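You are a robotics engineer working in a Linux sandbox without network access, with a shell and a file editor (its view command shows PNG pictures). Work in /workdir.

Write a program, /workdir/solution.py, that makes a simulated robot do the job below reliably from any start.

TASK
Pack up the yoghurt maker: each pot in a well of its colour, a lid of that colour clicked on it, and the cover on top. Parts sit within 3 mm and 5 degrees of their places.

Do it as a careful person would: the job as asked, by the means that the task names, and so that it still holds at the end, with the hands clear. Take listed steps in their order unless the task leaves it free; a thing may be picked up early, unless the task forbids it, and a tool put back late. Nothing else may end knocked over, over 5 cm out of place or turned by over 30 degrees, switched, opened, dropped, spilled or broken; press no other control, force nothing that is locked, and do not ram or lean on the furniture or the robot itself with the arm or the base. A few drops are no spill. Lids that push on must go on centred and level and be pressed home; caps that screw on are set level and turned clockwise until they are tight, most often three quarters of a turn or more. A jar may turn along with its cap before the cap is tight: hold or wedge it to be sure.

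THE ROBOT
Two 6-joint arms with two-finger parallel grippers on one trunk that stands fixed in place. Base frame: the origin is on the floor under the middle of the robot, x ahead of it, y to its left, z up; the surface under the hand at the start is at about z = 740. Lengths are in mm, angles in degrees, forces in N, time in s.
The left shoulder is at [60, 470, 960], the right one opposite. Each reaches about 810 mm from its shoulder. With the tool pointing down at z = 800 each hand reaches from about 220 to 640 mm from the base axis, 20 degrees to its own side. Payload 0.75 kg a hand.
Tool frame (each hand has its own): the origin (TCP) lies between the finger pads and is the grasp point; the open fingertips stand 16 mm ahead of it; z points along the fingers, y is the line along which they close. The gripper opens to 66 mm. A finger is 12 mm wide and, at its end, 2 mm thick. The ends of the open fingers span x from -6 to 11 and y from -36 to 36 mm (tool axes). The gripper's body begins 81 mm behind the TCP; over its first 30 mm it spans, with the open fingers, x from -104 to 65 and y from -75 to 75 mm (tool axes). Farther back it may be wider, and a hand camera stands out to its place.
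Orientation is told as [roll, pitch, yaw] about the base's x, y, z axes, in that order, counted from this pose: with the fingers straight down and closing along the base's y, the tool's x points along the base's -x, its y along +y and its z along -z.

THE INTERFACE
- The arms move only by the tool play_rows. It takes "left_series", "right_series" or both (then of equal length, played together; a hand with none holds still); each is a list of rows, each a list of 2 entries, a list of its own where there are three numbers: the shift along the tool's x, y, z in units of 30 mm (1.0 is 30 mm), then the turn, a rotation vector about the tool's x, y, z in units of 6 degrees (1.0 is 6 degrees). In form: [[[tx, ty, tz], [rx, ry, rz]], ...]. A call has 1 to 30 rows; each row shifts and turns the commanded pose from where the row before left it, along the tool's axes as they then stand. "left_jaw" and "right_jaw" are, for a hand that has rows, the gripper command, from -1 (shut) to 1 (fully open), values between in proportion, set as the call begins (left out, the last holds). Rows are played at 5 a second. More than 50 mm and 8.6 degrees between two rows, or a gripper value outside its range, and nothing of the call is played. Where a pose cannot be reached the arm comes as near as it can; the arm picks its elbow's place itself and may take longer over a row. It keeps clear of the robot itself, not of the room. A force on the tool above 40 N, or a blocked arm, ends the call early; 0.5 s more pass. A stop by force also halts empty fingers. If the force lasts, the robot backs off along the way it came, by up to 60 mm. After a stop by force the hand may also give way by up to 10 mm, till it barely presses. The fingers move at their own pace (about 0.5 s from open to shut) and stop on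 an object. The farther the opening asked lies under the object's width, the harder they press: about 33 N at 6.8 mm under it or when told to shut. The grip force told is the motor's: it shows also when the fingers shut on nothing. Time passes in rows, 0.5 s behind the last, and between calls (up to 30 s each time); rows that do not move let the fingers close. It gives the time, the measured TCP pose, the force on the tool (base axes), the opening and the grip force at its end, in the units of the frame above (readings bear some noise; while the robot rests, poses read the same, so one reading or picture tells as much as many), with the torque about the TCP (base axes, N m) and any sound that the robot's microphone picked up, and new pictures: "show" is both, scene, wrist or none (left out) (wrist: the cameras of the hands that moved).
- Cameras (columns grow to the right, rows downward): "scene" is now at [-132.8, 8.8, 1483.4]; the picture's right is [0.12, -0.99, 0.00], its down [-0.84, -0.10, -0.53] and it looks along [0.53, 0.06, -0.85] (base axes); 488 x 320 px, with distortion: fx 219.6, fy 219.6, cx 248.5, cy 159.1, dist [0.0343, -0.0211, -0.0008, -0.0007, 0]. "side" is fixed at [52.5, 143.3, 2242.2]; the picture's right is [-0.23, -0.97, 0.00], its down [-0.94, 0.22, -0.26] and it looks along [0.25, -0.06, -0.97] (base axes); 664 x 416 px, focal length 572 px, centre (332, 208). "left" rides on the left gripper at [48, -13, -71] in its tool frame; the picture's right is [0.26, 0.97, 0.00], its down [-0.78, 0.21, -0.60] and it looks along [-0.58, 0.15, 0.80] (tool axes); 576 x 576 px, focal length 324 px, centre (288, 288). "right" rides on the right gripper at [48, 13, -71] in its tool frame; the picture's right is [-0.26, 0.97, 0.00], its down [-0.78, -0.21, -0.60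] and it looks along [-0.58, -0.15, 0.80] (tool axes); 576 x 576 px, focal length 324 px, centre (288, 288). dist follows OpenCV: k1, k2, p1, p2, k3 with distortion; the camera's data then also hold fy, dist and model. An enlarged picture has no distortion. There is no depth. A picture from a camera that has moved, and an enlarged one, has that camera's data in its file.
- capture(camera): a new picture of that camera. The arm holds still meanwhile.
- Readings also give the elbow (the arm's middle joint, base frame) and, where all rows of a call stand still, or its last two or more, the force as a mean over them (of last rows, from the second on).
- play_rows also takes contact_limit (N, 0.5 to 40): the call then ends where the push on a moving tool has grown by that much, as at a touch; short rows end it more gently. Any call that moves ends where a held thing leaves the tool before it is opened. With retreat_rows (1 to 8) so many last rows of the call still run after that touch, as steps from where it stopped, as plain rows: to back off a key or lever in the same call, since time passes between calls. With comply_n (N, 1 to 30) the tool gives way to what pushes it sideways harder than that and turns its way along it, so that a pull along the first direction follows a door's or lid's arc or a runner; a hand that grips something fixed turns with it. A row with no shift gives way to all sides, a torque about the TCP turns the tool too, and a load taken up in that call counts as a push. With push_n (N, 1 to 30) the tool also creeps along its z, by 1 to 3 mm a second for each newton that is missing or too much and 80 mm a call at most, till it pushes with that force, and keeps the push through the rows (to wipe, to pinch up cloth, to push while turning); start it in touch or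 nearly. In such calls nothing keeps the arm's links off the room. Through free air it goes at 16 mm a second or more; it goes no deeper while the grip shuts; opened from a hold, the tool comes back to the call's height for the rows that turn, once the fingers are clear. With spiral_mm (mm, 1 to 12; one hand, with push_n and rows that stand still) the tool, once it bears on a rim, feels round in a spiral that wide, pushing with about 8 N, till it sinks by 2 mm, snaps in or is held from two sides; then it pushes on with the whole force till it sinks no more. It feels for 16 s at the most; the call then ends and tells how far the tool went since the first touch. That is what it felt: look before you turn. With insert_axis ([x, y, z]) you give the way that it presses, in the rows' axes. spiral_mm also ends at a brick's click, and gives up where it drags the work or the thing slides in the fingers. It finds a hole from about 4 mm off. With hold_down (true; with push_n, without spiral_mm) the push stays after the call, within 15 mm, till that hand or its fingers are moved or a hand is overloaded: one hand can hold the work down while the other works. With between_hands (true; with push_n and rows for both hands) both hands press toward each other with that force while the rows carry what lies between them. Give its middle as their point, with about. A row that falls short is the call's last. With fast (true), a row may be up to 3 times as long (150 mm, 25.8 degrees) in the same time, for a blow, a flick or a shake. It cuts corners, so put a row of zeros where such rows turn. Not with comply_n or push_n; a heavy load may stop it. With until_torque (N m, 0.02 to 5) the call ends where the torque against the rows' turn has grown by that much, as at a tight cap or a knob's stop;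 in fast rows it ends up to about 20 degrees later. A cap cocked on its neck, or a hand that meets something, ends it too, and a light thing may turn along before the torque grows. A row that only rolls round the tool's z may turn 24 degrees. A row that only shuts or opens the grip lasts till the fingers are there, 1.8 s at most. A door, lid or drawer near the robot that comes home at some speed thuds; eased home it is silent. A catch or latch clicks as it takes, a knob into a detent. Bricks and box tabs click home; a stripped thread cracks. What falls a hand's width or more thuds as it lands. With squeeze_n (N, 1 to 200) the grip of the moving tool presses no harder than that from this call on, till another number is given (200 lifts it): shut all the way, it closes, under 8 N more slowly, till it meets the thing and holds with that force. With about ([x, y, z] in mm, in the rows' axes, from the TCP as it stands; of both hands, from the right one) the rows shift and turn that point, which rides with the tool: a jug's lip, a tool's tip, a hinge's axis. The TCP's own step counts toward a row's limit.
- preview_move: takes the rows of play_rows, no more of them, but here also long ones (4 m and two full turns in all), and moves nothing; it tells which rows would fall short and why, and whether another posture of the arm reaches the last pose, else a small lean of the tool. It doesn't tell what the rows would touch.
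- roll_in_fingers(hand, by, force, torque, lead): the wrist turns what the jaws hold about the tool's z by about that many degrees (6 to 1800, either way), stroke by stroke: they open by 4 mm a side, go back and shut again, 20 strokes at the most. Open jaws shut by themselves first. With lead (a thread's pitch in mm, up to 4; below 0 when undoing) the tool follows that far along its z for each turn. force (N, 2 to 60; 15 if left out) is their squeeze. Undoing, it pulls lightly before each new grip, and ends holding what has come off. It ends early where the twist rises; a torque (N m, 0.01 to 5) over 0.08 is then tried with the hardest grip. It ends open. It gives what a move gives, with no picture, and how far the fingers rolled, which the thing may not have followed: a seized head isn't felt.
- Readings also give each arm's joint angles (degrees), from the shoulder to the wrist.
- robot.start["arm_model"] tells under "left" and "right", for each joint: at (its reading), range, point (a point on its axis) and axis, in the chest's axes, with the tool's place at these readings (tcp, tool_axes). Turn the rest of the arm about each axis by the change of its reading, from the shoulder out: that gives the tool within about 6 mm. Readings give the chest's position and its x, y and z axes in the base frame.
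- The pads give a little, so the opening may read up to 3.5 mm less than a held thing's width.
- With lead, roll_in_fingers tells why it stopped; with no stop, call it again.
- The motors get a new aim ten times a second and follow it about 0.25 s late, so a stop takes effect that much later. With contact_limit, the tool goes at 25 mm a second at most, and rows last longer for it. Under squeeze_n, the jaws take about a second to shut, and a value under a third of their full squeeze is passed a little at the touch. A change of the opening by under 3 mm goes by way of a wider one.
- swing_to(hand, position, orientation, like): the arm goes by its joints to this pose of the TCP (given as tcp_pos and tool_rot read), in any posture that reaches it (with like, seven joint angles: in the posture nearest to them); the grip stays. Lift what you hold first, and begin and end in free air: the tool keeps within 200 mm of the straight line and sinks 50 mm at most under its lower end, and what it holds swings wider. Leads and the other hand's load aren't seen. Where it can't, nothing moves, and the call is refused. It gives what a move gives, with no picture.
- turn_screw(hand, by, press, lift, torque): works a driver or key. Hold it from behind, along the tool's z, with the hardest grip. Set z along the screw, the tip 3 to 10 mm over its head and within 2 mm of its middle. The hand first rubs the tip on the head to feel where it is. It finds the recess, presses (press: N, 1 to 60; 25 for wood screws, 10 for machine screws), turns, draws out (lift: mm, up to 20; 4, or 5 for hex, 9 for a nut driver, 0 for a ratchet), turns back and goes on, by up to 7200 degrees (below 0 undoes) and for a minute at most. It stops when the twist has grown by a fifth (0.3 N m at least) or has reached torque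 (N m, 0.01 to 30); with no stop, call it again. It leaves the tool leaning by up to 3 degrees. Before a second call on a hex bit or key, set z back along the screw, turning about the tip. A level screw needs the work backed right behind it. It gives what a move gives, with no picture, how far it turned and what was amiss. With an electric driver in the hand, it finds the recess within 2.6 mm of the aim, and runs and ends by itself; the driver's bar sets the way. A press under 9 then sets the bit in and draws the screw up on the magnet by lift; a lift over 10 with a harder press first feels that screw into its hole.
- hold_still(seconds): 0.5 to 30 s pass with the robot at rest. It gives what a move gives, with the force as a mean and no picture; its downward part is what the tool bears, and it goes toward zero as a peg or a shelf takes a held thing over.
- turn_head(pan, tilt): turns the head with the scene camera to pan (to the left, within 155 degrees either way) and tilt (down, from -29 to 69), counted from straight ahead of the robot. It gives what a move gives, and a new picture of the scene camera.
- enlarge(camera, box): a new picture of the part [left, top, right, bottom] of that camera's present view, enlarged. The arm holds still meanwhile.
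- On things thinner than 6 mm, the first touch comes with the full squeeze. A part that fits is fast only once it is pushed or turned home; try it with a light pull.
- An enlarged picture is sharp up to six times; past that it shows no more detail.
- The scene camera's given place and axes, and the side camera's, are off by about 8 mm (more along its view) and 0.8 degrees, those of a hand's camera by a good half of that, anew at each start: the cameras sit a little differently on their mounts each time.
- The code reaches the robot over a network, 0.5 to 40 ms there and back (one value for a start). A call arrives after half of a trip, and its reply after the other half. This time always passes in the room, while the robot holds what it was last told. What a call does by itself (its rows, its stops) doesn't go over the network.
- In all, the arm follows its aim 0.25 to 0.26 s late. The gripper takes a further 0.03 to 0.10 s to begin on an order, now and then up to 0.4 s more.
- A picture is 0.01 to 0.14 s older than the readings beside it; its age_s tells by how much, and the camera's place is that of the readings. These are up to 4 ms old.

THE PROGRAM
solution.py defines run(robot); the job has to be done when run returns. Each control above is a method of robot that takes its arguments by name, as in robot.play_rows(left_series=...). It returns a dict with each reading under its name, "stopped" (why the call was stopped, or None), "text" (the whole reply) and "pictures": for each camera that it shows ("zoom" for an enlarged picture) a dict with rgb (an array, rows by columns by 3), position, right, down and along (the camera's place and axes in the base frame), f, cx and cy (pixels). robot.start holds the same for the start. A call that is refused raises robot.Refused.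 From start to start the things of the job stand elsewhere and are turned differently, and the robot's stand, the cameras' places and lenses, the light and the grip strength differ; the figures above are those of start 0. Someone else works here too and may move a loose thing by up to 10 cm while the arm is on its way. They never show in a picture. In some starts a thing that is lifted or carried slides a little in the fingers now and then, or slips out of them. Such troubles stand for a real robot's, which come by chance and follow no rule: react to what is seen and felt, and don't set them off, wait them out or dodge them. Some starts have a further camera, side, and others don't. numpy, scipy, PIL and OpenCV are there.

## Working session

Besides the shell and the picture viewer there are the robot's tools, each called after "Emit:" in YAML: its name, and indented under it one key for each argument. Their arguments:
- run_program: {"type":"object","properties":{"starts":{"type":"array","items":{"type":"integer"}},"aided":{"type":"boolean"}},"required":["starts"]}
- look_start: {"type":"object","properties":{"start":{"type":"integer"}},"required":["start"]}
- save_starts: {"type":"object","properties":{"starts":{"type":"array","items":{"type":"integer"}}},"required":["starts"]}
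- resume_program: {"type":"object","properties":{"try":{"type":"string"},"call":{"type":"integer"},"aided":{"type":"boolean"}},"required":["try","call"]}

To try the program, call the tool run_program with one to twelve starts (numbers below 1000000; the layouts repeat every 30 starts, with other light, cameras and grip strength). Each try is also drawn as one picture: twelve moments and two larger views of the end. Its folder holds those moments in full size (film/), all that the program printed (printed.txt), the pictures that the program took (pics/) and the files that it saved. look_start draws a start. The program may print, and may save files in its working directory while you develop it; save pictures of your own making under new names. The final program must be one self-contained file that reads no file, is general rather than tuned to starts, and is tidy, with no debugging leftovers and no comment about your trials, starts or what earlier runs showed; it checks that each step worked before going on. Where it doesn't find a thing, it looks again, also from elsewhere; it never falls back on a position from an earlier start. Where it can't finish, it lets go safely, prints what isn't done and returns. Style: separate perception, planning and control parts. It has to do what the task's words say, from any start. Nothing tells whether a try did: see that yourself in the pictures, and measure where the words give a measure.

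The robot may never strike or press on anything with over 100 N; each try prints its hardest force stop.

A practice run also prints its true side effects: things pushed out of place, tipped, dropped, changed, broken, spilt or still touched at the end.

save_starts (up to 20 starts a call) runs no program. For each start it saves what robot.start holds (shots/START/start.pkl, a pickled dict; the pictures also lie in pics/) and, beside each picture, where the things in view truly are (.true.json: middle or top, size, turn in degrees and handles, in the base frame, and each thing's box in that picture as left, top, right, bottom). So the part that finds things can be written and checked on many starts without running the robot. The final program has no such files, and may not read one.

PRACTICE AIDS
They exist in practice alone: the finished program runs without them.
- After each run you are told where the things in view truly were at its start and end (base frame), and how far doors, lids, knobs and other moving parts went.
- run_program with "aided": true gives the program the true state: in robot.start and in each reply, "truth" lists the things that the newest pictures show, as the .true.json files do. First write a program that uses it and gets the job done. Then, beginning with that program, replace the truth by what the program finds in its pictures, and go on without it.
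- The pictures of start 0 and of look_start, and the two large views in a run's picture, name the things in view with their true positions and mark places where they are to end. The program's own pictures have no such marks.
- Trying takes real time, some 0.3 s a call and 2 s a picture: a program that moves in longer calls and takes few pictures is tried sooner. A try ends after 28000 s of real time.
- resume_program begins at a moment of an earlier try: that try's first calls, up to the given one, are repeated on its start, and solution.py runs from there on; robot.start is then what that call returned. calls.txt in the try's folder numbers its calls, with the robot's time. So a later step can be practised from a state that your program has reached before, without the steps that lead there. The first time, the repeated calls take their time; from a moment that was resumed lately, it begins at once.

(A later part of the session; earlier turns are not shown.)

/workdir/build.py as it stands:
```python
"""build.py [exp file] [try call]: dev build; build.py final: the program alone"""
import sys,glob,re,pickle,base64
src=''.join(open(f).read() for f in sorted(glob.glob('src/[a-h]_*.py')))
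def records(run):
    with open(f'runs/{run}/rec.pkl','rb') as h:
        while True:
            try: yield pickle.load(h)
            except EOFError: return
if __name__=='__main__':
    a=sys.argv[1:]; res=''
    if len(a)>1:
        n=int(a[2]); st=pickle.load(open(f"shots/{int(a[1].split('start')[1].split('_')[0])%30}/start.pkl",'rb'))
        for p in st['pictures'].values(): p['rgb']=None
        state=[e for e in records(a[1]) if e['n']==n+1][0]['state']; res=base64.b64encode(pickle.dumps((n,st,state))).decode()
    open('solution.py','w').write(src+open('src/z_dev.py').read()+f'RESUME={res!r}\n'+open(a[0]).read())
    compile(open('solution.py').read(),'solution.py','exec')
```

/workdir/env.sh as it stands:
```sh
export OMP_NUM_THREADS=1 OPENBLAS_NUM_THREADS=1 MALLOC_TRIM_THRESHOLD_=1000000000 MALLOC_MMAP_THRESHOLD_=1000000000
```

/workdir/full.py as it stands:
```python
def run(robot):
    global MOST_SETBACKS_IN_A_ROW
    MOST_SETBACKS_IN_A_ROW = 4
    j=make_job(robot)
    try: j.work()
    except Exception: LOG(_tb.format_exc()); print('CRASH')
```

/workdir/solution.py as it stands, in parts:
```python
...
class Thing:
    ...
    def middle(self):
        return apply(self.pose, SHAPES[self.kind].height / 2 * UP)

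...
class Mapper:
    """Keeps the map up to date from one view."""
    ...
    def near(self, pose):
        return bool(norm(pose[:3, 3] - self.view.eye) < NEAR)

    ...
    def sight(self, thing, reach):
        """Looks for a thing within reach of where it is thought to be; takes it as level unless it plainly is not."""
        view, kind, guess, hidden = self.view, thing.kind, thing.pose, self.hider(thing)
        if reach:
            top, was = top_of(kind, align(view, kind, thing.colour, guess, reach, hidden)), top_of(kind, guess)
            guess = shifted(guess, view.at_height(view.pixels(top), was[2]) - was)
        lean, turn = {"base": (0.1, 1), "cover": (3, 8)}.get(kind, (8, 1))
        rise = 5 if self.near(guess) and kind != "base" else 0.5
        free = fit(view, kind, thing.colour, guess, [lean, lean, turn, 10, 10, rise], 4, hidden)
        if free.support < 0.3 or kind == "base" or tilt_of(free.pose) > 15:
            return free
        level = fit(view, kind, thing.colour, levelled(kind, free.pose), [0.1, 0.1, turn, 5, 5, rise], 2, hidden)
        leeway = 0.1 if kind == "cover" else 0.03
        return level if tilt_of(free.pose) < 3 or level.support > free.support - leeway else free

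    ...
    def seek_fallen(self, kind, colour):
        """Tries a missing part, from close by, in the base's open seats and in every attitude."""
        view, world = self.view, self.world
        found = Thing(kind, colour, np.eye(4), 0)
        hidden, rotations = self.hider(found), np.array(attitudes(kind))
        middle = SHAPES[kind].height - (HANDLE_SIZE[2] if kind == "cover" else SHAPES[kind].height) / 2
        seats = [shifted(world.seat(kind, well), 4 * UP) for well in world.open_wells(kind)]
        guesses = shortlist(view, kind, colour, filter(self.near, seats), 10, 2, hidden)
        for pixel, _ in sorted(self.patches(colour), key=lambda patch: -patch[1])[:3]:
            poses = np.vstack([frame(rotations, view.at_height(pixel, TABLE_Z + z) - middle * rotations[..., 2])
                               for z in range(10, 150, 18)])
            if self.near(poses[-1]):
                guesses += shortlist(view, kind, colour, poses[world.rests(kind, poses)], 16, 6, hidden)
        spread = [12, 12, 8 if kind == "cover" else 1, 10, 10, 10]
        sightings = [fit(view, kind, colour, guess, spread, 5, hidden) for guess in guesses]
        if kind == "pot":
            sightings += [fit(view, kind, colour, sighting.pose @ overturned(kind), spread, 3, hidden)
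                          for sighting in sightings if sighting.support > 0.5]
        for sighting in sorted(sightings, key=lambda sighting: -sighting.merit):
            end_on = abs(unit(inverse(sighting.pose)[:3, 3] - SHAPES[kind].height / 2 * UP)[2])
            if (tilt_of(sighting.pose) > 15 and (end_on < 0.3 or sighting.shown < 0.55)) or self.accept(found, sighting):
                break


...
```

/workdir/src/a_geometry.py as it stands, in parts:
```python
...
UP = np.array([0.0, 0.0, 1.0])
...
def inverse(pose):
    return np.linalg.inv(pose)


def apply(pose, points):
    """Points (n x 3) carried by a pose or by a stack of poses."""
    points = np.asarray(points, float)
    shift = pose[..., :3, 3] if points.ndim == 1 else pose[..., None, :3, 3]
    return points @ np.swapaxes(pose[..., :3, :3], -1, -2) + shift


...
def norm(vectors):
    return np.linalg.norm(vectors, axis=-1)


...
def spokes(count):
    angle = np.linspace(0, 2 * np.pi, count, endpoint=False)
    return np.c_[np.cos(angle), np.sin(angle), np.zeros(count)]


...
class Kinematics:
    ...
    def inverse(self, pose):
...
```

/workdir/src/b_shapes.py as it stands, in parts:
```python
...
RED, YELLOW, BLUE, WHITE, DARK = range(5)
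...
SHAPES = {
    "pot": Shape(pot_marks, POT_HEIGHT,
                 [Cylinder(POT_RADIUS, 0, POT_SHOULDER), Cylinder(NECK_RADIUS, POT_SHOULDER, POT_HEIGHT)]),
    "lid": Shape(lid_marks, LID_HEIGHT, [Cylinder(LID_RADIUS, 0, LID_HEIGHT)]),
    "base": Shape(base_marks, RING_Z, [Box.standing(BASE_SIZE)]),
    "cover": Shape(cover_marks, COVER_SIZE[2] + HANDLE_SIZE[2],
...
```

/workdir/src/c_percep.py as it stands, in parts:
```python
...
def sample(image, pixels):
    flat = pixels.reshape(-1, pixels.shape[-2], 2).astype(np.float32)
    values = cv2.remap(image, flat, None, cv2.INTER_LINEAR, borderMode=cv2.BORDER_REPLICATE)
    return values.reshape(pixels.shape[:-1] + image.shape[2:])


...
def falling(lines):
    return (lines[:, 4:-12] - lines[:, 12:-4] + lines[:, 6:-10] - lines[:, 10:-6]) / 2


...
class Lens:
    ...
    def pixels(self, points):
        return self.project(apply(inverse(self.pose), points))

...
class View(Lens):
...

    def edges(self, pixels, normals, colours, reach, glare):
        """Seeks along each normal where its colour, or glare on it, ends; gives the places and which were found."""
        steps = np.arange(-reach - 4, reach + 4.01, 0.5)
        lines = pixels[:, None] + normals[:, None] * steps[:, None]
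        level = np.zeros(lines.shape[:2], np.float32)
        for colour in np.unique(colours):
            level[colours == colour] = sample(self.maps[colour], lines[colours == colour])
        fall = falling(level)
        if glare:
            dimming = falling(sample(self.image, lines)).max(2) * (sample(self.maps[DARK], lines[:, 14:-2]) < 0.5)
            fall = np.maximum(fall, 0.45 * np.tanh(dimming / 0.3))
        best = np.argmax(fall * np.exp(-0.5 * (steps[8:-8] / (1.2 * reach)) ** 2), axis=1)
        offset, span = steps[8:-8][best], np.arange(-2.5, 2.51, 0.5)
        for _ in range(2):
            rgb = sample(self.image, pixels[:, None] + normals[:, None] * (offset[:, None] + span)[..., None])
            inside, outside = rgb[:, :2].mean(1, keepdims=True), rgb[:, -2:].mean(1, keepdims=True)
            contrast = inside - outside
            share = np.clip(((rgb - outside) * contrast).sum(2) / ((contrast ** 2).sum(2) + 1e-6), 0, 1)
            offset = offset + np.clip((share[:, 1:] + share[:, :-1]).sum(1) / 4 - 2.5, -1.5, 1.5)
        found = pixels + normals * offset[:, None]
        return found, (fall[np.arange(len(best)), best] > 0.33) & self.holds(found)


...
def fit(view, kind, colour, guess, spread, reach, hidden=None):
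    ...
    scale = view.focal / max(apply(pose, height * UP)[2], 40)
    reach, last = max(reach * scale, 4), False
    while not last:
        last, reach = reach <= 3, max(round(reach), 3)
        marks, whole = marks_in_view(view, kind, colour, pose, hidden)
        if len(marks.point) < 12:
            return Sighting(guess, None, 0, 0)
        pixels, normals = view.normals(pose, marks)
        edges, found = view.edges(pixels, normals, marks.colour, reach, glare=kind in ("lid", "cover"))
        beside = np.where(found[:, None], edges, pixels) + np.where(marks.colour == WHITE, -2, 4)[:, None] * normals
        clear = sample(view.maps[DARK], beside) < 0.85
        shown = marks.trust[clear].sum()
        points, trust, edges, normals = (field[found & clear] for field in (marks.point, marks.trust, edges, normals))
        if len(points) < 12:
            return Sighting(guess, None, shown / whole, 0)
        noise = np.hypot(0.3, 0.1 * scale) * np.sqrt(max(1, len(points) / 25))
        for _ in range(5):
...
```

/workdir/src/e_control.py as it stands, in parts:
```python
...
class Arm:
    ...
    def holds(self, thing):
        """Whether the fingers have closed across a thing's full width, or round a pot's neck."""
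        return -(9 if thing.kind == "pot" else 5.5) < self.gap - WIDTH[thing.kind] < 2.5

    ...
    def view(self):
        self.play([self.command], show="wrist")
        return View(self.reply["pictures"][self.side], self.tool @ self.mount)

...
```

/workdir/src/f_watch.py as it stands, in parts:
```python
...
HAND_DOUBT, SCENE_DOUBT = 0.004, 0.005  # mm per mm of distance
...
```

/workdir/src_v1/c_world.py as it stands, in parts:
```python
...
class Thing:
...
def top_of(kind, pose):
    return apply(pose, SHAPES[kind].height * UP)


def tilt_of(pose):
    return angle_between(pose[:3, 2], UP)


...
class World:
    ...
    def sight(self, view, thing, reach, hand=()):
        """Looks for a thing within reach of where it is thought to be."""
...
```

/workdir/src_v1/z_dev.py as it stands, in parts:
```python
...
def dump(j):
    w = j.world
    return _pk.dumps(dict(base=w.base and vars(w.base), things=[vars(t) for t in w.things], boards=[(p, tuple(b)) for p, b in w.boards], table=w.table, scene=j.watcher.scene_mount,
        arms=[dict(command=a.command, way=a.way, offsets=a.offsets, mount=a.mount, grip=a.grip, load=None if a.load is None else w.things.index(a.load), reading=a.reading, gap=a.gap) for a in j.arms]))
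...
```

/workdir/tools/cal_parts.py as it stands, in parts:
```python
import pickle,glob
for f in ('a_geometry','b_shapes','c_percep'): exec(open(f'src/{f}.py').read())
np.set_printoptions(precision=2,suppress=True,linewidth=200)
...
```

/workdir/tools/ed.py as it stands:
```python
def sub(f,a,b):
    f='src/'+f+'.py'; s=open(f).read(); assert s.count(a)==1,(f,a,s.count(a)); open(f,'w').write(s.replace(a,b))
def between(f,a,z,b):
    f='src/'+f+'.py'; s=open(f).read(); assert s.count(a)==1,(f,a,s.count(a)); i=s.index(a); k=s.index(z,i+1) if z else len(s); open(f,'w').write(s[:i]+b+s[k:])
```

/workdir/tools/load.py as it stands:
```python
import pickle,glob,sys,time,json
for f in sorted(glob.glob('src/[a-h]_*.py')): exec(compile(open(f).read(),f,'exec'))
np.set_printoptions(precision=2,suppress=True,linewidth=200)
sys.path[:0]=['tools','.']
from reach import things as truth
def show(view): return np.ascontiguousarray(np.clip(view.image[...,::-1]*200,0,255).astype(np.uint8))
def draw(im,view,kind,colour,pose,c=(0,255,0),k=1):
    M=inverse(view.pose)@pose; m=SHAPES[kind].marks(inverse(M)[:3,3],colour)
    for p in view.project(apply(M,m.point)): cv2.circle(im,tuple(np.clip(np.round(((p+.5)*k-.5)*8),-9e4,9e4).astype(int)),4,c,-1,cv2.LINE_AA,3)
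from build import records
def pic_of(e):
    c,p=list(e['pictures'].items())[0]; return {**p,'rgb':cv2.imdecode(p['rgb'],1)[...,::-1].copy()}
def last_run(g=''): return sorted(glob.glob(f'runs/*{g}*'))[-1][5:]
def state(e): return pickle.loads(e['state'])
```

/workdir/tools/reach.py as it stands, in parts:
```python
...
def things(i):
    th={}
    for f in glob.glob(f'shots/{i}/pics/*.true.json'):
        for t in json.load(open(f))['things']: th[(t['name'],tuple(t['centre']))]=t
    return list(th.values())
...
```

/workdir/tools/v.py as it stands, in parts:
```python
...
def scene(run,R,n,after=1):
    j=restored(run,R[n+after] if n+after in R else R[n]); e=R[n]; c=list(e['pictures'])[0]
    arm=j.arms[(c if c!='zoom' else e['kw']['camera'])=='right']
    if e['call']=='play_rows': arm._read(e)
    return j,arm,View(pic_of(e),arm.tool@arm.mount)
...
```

View /workdir/views/a.png

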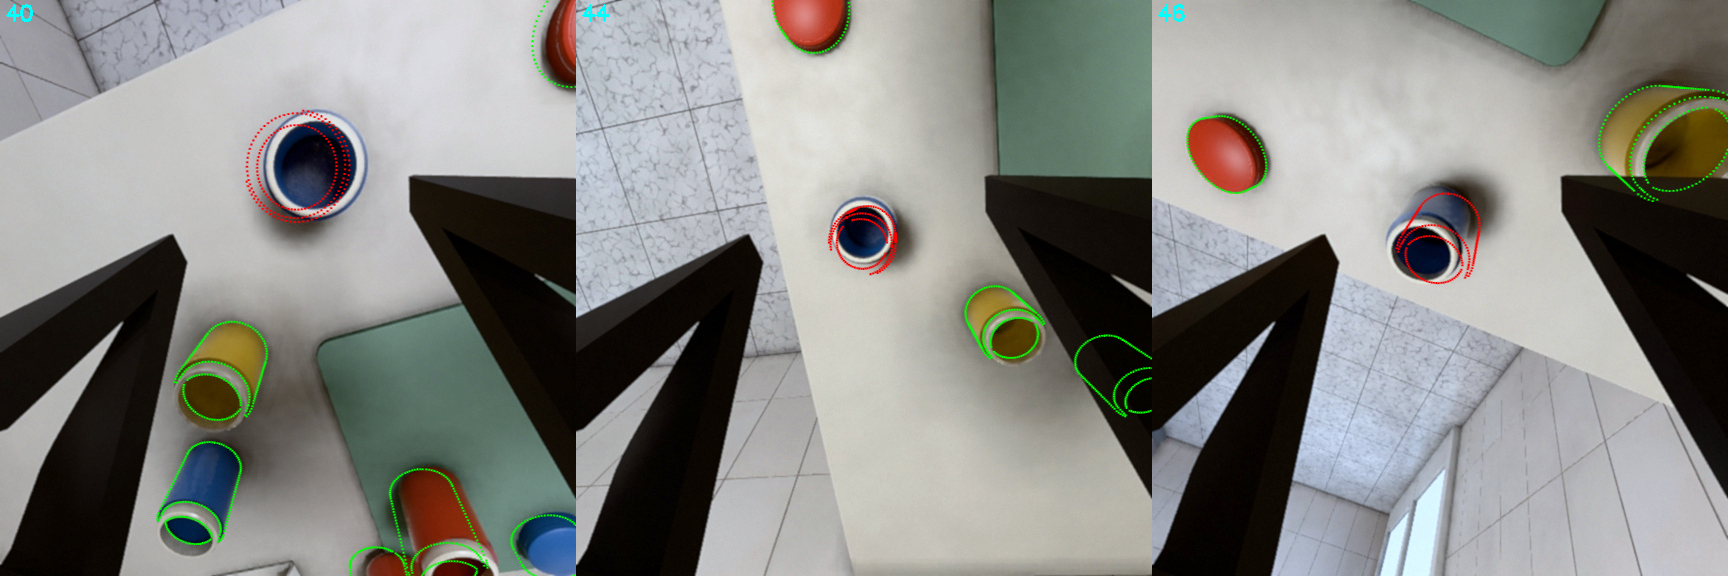

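```bash
cd /workdir && . ./env.sh && cat > /tmp/t.py <<'EOF'
exec(open('tools/v.py').read())
run=last_run('019'); R={e['n']:e for e in records(run)}; ims=[]
for n in (40,44,46):
    j,arm,v=scene(run,R,n,0); w=j.world; M=Mapper(w,v,HAND_DOUBT,arm.solids); im=show(v)
    for t in w.things:
        if v.holds(v.pixels(top_of(t.kind,t.pose))):
            s=M.sight(t,15); print(n,t,apply(s.pose,SHAPES[t.kind].height/2*UP),'tilt %.0f'%tilt_of(s.pose),np.round(s[2:],2), 'dist %.0f'%norm(v.eye-t.middle)); draw(im,v,t.kind,t.colour,s.pose)
    ims.append(np.vstack([im,cv2.cvtColor(np.uint8(v.maps[BLUE]*255),8)]))
cv2.imwrite('views/a.png',np.hstack(ims))
EOF
python /tmp/t.py
```

```text
40 blue lid [437.71 -64.99 755.07] tilt 0 [0.27 0.96] dist 430
40 yellow pot [ 653.59 -310.36  772.31] tilt 0 [0.7  0.92] dist 253
40 blue pot [ 548.93 -423.94  779.54] tilt 0 [1.   0.36] dist 204
40 blue pot [ 719.19 -201.25  769.88] tilt 0 [0.75 0.84] dist 340
44 red lid [ 376.87 -442.46  763.62] tilt 0 [0.51 0.95] dist 347
44 yellow pot [ 652.63 -310.77  772.98] tilt 0 [0.55 0.8 ] dist 328
44 blue pot [ 549.53 -425.31  775.29] tilt 2 [1.  0.3] dist 289
46 red lid [ 369.9  -446.29  746.74] tilt 0 [1.   0.93] dist 320
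46 yellow pot [ 652.95 -311.    773.91] tilt 0 [0.34 0.83] dist 243
46 blue pot [ 548.77 -425.55  770.4 ] tilt 0 [1.   0.34] dist 248
```

View /workdir/views/a.png

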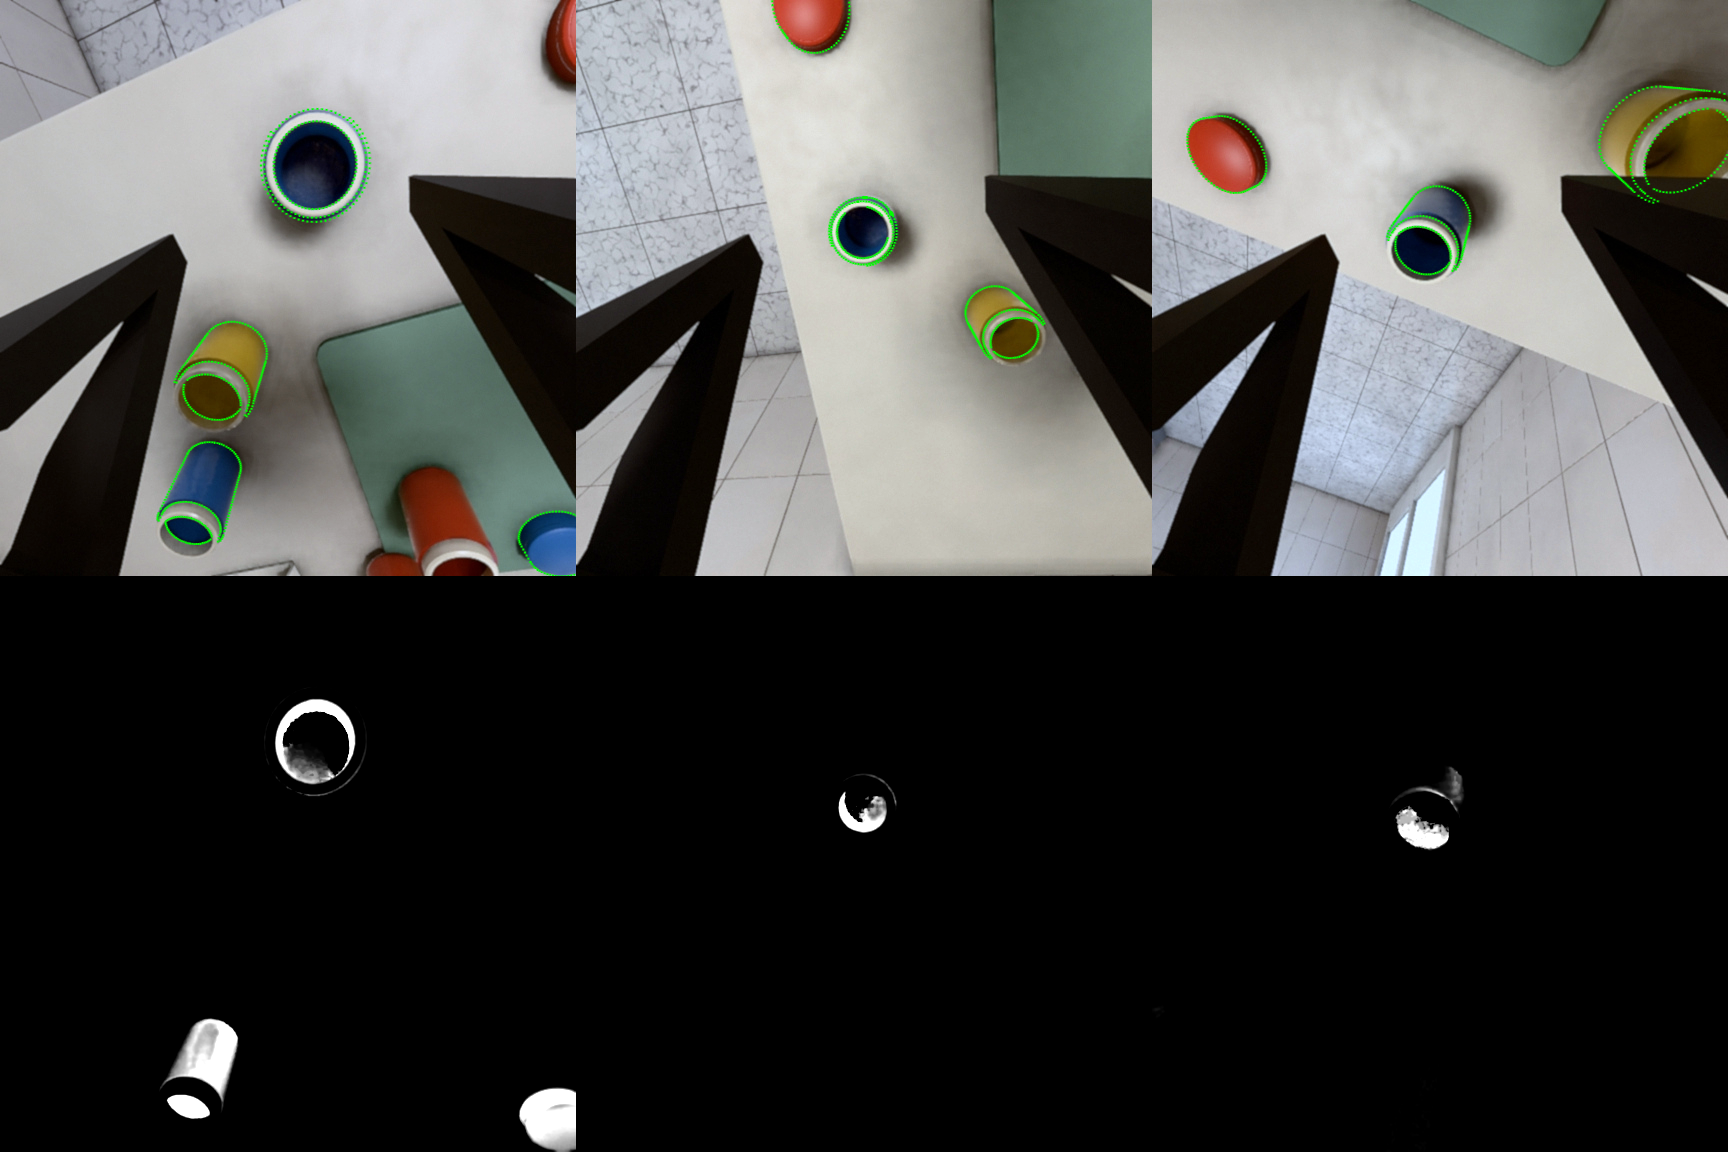

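```bash
cd /workdir && . ./env.sh && cat > tools/bench.py <<'EOF'
"""bench.py globs: sights every unmoved thing (and vacated places, wrong colours) in the recorded hand pictures"""
exec(open('tools/v.py').read().split("if __name__")[0])
import os
KIND={'yoghurt pot':'pot','pot lid':'lid','clear cover':'cover'}
def cases(run,step):
    R={e['n']:e for e in records(run)}; T=[t for t in truth(int(run.split('start')[1].split('_')[0])%30) if t['name'] in KIND]; first={}; k=0
    for n,e in R.items():
        if e['call']!='play_rows' or not e['pictures'] or 'state' not in e or not state(e)['things']: continue
        k+=1
        if k%step and first: continue
        j,arm,v=scene(run,R,n,0); w=j.world
        if not first:
            for i,t in enumerate(w.things):
                c=min((x for x in T if KIND[x['name']]==t.kind),key=lambda x:norm(t.middle[:2]-x['centre'][:2]))
                if norm(t.middle[:2]-c['centre'][:2])<25: first[i]=(t.pose.copy(),np.array(c['centre']))
        M=Mapper(w,v,HAND_DOUBT,arm.solids)
        for i,(pose,c) in first.items():
            t=w.things[i]
            if t.held or not v.holds(v.pixels(c)) or apply(inverse(v.pose),c)[2]<50 or norm(v.eye-c)>450: continue
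            if norm(t.middle-c)<25 and not t.packed: yield n,v,M,t,t,c,'true'
            elif min(norm(o.middle-c) for o in w.things)>60: yield n,v,M,t,Thing(t.kind,t.colour,pose,1),c,'empty'
if __name__=='__main__':
    out=[]
    for g in sys.argv[2:]:
      for run in sorted(glob.glob(f'runs/*{g}*')):
        for n,v,M,t,probe,c,what in cases(run[5:],int(sys.argv[1])):
            tests=[(what,t.colour)]+([('wrong',(t.colour+1+n%2)%3)] if what=='true' and t.kind!='cover' and n%3==0 else [])
            for what,col in tests:
                keep=probe.colour; probe.colour=col; s=M.sight(probe,15); probe.colour=keep
                m=apply(s.pose,SHAPES[t.kind].height/2*UP); p=np.clip(v.pixels(c).astype(int),0,575); im=show(v); draw(im,v,t.kind,col,s.pose); r=int(55*324/norm(v.eye-c)*(1+(t.kind=='cover')*.3))
                crop=cv2.resize(cv2.copyMakeBorder(im,300,300,300,300,0)[p[1]+300-r:p[1]+300+r,p[0]+300-r:p[0]+300+r],(160,160))
                out.append(dict(run=run[5:],n=n,what=what,kind=t.kind,colour=col,shown=s.shown,support=s.support,err=m-c,tilt=tilt_of(s.pose),dist=norm(v.eye-c),crop=crop))
    pickle.dump(out,open(f'/tmp/bench_{os.environ.get("B","0")}.pkl','wb'))
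EOF
cat > tools/bench2.py <<'EOF'
"""bench2.py [what kind key]: summary of the benchmark, montage of the worst"""
import pickle,glob,sys,numpy as np,cv2
np.set_printoptions(precision=2,suppress=True,linewidth=200)
O=[o for f in glob.glob('/tmp/bench_*.pkl') for o in pickle.load(open(f,'rb')) if o['shown']>.35]
for kind in('pot','lid','cover'):
    for what in('true','empty','wrong'):
        for col in(range(3) if what=='true' else [None]):
            S=[o for o in O if o['kind']==kind and o['what']==what and col in(None,o['colour'])]
            if S:
                s=np.array([o['support'] for o in S]); z=np.array([o['err'][2] for o in S if o['support']>.5 and o['shown']>.7 and o['dist']<300] or [0])
                print(kind,what,col,len(S),np.percentile(s,[0,3,10,50] if what=='true' else[50,90,97,100]),*(['<.5:',(s<.5).sum(),'z',np.percentile(z,[0,10,50,90,100])] if what=='true' else['>.5:',(s>.5).sum()]))
if sys.argv[1:]:
    what,kind,key=sys.argv[1:4]; S=sorted((o for o in O if o['what']==what and o['kind']==kind),key=lambda o:eval(key,None,o))[:30]; ims=[]
    for o in S:
        im=o['crop'].copy(); cv2.putText(im,f"{o['run'][:3]}.{o['run'][9:]} {o['n']}",(2,12),0,.45,(255,255,0),1); cv2.putText(im,f"{o['shown']:.2f} {o['support']:.2f} z{o['err'][2]:.0f} t{o['tilt']:.0f}",(2,155),0,.42,(255,0,255),1); ims.append(im)
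    ims+=[ims[0]*0]*(-len(ims)%10); cv2.imwrite('views/a.png',np.vstack([np.hstack(ims[i:i+10]) for i in range(0,len(ims),10)]))
EOF
cat > B <<'EOF'
#!/bin/bash
cd /workdir; . ./env.sh; rm -f /tmp/bench_*.pkl
B=0 python tools/bench.py 2 017 019 018_start0 018_start2 018_start3 & B=1 python tools/bench.py 2 018_start4 018_start5 018_start6 011_start40 & wait
python tools/bench2.py "$@"
EOF
chmod +x B; tail -n +13 /tmp/t3.out | sed 's/\^[0-9]*\/[0-9]*//g; s/\(, \)\?.\(fly\|park\):OVER[0-9]*.//g' | cut -c1-200; time ./B true pot support
```

```text
12 15 R35:5 r-0:7 L25:2 R25:4 r7:6 L7:1 R20:2 L-0:0 L35:7 L20:4 R25:4 L15:2 R15:3 L-0:3 L20:2 [] 3.3s
13 16 R25:3 R40:6 R15:1 r30:7 L-0:0 R25:4 r-0:5 L-0:0 R30:4 L7:3 L7:2 L-0:2 L30:5 r-20:8 L7:2 L7:1 [] 2.0s
14 16 R25:3 R40:6 L7:1 r7:6 L-0:0 L30:4 r-0:6 L-0:0 L20:4 L7:3 L7:3 L20:5 R25:6 r20:8 L7:2 L7:1 [] 2.4s
15 18 L20:2 r25:8 L30:3 r25:8 L25:3 r35:10 L25:2 L-0:0 r48:8 L-0:0 L20:3 L25:3 L7:2 L7:2 r25:9 L15:2 L-0:2 L7:2 [] 5.2s
16 16 L7:1 L-0:0 L35:5 r-10:7 L20:2 r35:7 L15:1 L40:7 L-0:3 L-0:2 L-0:2 L-0:2 r-0:8 L15:2 L-0:2 L-0:1 [] 1.5s
17 16 R25:2 R40:7 L7:1 r35:7 L-0:0 R30:3 r15:6 L-0:0 L30:4 L7:3 L7:2 L-0:2 R25:6 r-20:8 L7:2 L7:1 [] 2.8s
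18 16 L7:1 r25:7 L7:1 L25:3 L30:4 r35:7 L7:1 L40:7 L7:2 L-0:2 L-0:2 L15:7 r-30:8 L-0:2 L20:3 L-0:0 [] 1.7s
19 16 L25:3 R40:7 R15:1 r40:6 L-0:0 R35:4 r-0:7 L-0:0 L25:3 L7:3 L7:2 L-0:3 R25:4 r7:9 L25:4 L7:1 [] 1.2s
20 17 L15:1 L35:6 L20:1 L35:5 r55:13 L15:1 r48:10 L15:1 L-0:2 L-0:2 L-0:2 L-0:2 r-0:8 L15:2 r-0:7 L15:2 L-0:1 [] 2.2s
21 19 L25:2 r-0:7 L20:2 R35:4 r-10:7 L20:2 r48:8 L-0:0 r7:7 L20:2 L40:7 L15:3 L7:2 L7:2 r-10:9 L20:3 r7:8 L20:3 L7:2 [] 1.9s
22 18 L25:2 r20:7 L7:1 L25:3 r-0:6 L7:1 r53:11 L15:1 r35:8 L7:1 L15:2 L-0:2 L-0:3 L-0:3 r25:7 L15:2 L7:2 L-0:0 [] 1.7s
23 15 L20:2 L-0:0 L15:1 L7:2 r-10:6 L15:1 L-0:0 L-0:2 L-0:2 L-0:2 L-0:2 r20:8 L-0:2 L7:2 L-0:1 [] 1.9s
24 19 L40:6 r20:7 L20:2 L-0:0 L-0:0 r30:7 L15:1 r-10:7 L15:1 r20:7 L15:2 L7:2 L-0:2 L7:2 r-10:8 L15:2 r-0:7 L15:2 L-0:0 [] 2.1s
25 14 R20:2 L20:2 R30:4 r30:12 L35:5 R20:4 R35:4 R15:3 L15:2 R30:6 L-0:3 L-0:2 R35:7 L-0:1 ['carrypot:HIT-2'] 0.9s
26 16 R20:2 R15:1 r-0:7 L20:2 L15:1 R25:4 r30:8 L15:1 L-0:2 L-0:2 L-0:2 L-0:2 R30:4 r-10:7 L15:2 L-0:1 [] 1.3s
27 15 L15:1 R25:3 r-0:6 L7:1 R15:2 L25:4 R35:4 L-0:2 L20:3 L25:4 L-0:2 r-10:7 L7:2 L-0:3 L-0:1 [] 1.9s
28 16 L25:2 r-0:7 L20:2 L-0:0 r15:7 L20:2 R30:5 r20:8 L20:2 L7:2 L-0:2 L-0:2 L-10:2 R30:6 L30:5 L-0:1 [] 1.9s
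29 16 R25:3 R40:7 R15:1 L35:5 r48:11 R25:2 r-10:6 L-0:0 L25:3 L7:3 L7:2 L-0:3 R25:4 r7:7 L7:2 L7:1 ['carrypot:HIT-19'] 2.4s
pot true 0 55 [0.22 0.49 0.62 0.86] <.5: 2 z [-2.27 -2.    0.86  3.05  3.41]
pot true 1 88 [0.12 0.15 0.64 0.9 ] <.5: 5 z [-3.16 -2.05  0.09  1.92  2.93]
pot true 2 58 [0.   0.33 0.38 0.66] <.5: 7 z [-2.08 -1.3   0.91  1.47  4.28]
pot empty None 189 [0.   0.   0.   0.93] >.5: 1
pot wrong None 67 [0.   0.05 0.33 0.35] >.5: 0
lid true 0 36 [0.   0.75 0.88 0.97] <.5: 1 z [-3.3  -1.48 -0.46  0.71  2.5 ]
lid true 1 77 [0.   0.   0.76 0.94] <.5: 6 z [-3.3  -1.84 -1.52 -0.32  3.46]
lid true 2 81 [0.   0.71 0.86 0.96] <.5: 2 z [-7.72 -7.47 -6.69  1.09  1.52]
lid empty None 38 [0. 0. 0. 0.] >.5: 0
lid wrong None 66 [0.   0.   0.   0.19] >.5: 0
cover true 2 4 [0.84 0.84 0.86 0.94] <.5: 0 z [-2.03 -1.87 -1.24 -0.61 -0.45]
cover empty None 1 [1. 1. 1. 1.] >.5: 1
real	1m26.485s
user	2m6.731s
sys	0m5.770s
```

View /workdir/views/a.png

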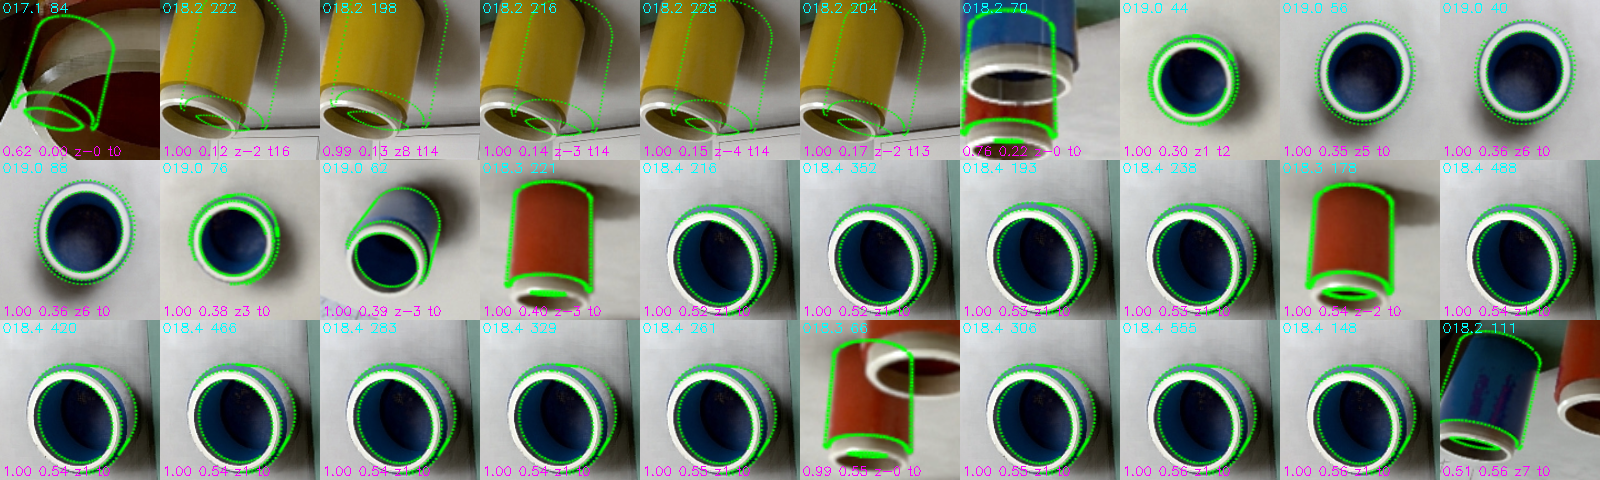

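```bash
cd /workdir && . ./env.sh && python - <<'EOF'
import sys; sys.path[:0]=['tools']
from ed import *
sub('c_percep','''    def edges(self, pixels, normals, colours, reach, glare):
        """Seeks along each normal where its colour, or glare on it, ends; gives the places and which were found."""''','''    def edges(self, kind, pixels, normals, colours, reach):
        """Seeks along each normal where its colour ends; gives the places and which were found.

        Gloss washes colours out, so it also counts where a pot ends in something paler, or glare on a lid ends.
        """''')
sub('c_percep','''        if glare:
''','''        if kind == "pot":
            paling = -falling(sample(self.maps[WHITE], lines)) * (colours != WHITE)[:, None]
            fall = np.maximum(fall, 0.45 * np.tanh(paling / 0.1))
        elif kind in ("lid", "cover"):
''')
sub('c_percep','view.edges(pixels, normals, marks.colour, reach, glare=kind in ("lid", "cover"))','view.edges(kind, pixels, normals, marks.colour, reach)')
EOF
./B true lid "support if support>.01 else 1"; cp views/a.png /tmp/a1.png; python tools/bench2.py true lid "err[2] if support>.5 else 9" >/dev/null; python -c "
import cv2,numpy as np
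cv2.imwrite('views/a.png',np.vstack([cv2.imread('/tmp/a1.png')[:160],cv2.imread('views/a.png')[[*range(160),*range(320,480)]]]))"
```

```text
pot true 0 55 [0.09 0.13 0.3  0.92] <.5: 9 z [-2.27 -2.    0.09  1.81  2.11]
pot true 1 88 [0.14 0.17 0.65 0.92] <.5: 7 z [-3.14 -2.1  -0.08  1.87  2.93]
pot true 2 58 [0.   0.61 0.78 0.83] <.5: 1 z [-2.62 -1.38  0.86  1.67  3.23]
pot empty None 189 [0.   0.   0.   0.98] >.5: 1
pot wrong None 67 [0.   0.09 0.19 0.33] >.5: 0
lid true 0 36 [0.   0.75 0.88 0.97] <.5: 1 z [-3.3  -1.48 -0.46  0.71  2.5 ]
lid true 1 77 [0.   0.   0.76 0.94] <.5: 6 z [-3.3  -1.84 -1.52 -0.32  3.46]
lid true 2 81 [0.   0.71 0.86 0.96] <.5: 2 z [-7.72 -7.47 -6.69  1.09  1.52]
lid empty None 38 [0. 0. 0. 0.] >.5: 0
lid wrong None 66 [0.   0.   0.   0.19] >.5: 0
cover true 2 4 [0.84 0.84 0.86 0.94] <.5: 0 z [-2.03 -1.87 -1.24 -0.61 -0.45]
cover empty None 1 [1. 1. 1. 1.] >.5: 1
```

View /workdir/views/a.png

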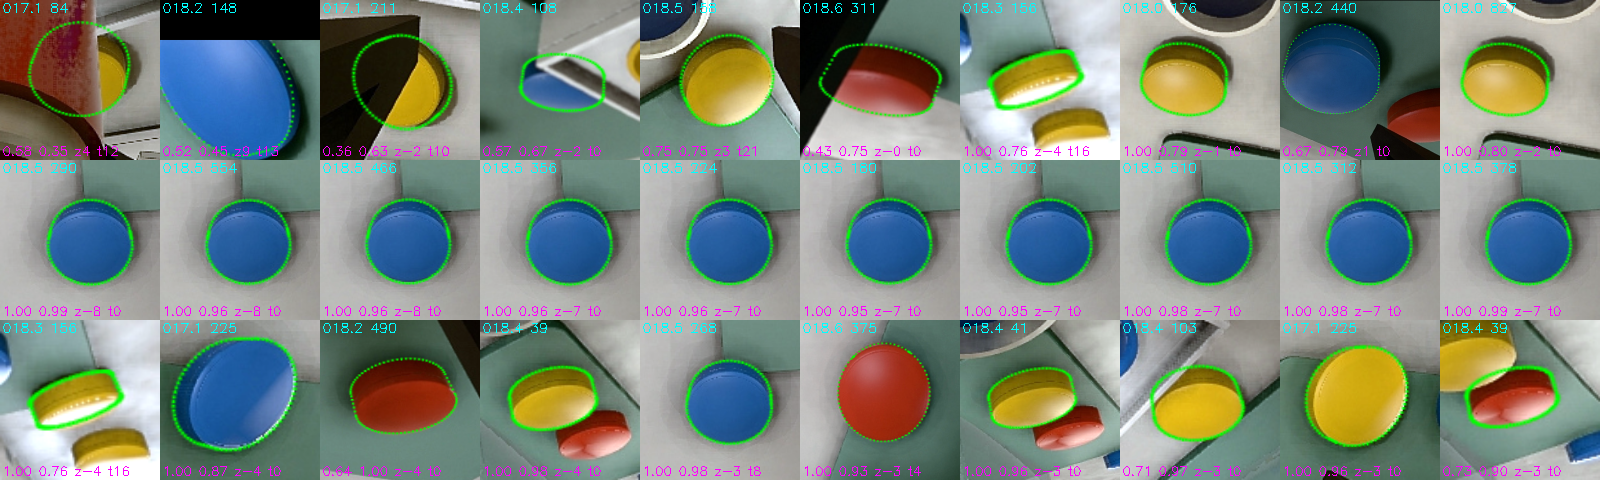

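```bash
cd /workdir && python tools/bench2.py true pot "support" >/dev/null;python -c "
import cv2,numpy as np
cv2.imwrite('views/a.png',cv2.imread('views/a.png')[:320])"
```

```text
(no output)
```

View /workdir/views/a.png

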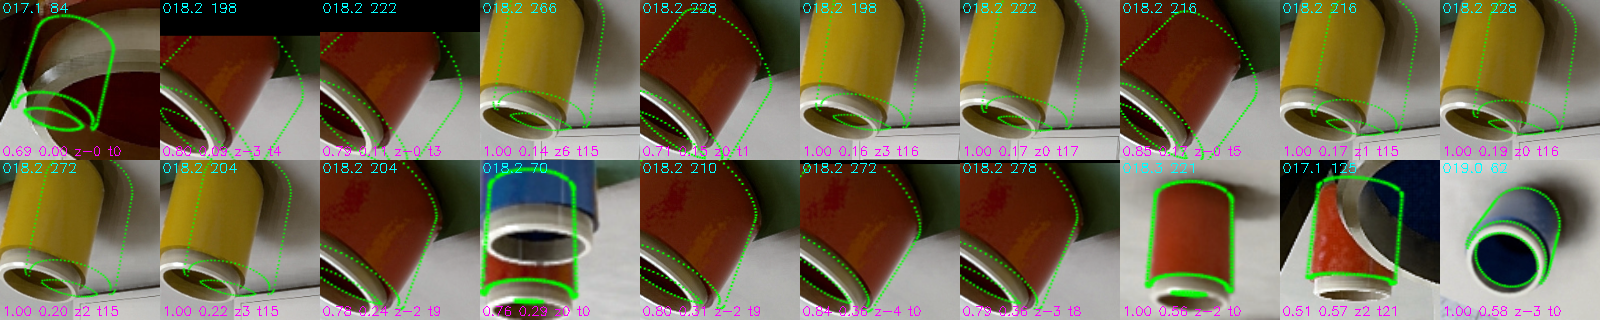

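```bash
cd /workdir && . ./env.sh && python - <<'EOF'
import sys; sys.path[:0]=['tools']
from ed import *
sub('c_world','''        rise = 5 if self.near(guess) and kind != "base" else 0.5
''','''        whole = view.holds(view.pixels(top_of(kind, guess) + 25 * spokes(4))).all()
        rise = 5 if self.near(guess) and whole and kind != "base" else 0.5
''')
EOF
python build.py full.py
```

```text
(no output)
```

Emit:
run_program:
  starts: [0]

```text
start 0: the program ran to its end; ended at 816 s after 452 calls; force stops 0; side effects: none; picture: runs/020_start0/film.png
truly, at the start (base frame, mm): yoghurt maker base middle [509.0, 129.0, 767.0], turned 177.0 degrees; yoghurt pot middle [537.0, -138.0, 782.0], turned 77.0 degrees; yoghurt pot middle [657.0, -311.0, 774.0], turned -46.0 degrees; yoghurt pot middle [552.0, -422.0, 774.0], turned -177.0 degrees; yoghurt pot middle [722.0, -205.0, 774.0], turned -80.0 degrees; yoghurt pot middle [591.0, -44.0, 782.0], turned -159.0 degrees; yoghurt pot middle [330.0, -183.0, 782.0], turned -99.0 degrees; clear cover middle [504.0, 418.0, 790.0], turned -89.0 degrees; pot lid middle [328.0, 381.0, 756.0], turned -3.0 degrees; pot lid middle [309.0, 51.0, 748.0], turned -67.0 degrees; pot lid middle [319.0, 562.0, 753.0], turned 91.0 degrees; pot lid middle [445.0, -60.0, 756.0], turned 142.0 degrees; pot lid middle [374.0, -443.0, 748.0], turned -75.0 degrees; pot lid middle [347.0, 297.0, 756.0], turned -74.0 degrees; parts board middle [449.0, -160.0, 744.0], turned -90.0 degrees; parts board middle [456.0, 417.0, 744.0], turned -89.0 degrees
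truly, at the end (base frame, mm): yoghurt maker base middle [509.0, 129.0, 767.0], turned 177.0 degrees; yoghurt pot middle [580.0, 164.0, 796.0], turned 128.0 degrees; yoghurt pot middle [437.0, 93.0, 796.0], turned -4.0 degrees; yoghurt pot middle [577.0, 85.0, 796.0], turned 174.0 degrees; yoghurt pot middle [441.0, 172.0, 796.0], turned -47.0 degrees; yoghurt pot middle [507.0, 89.0, 796.0], turned -148.0 degrees; yoghurt pot middle [512.0, 168.0, 796.0], turned -85.0 degrees; clear cover middle [509.0, 129.0, 828.0], turned -3.0 degrees; pot lid middle [580.0, 164.0, 830.0], turned 57.0 degrees; pot lid middle [437.0, 93.0, 830.0], turned -82.0 degrees; pot lid middle [441.0, 172.0, 830.0], turned 111.0 degrees; pot lid middle [577.0, 85.0, 830.0], turned 160.0 degrees; pot lid middle [507.0, 89.0, 830.0], turned -55.0 degrees; pot lid middle [512.0, 168.0, 830.0], turned -86.0 degrees; parts board middle [456.0, 417.0, 744.0], turned -89.0 degrees
Setback: the blue pot is not where it was.
```

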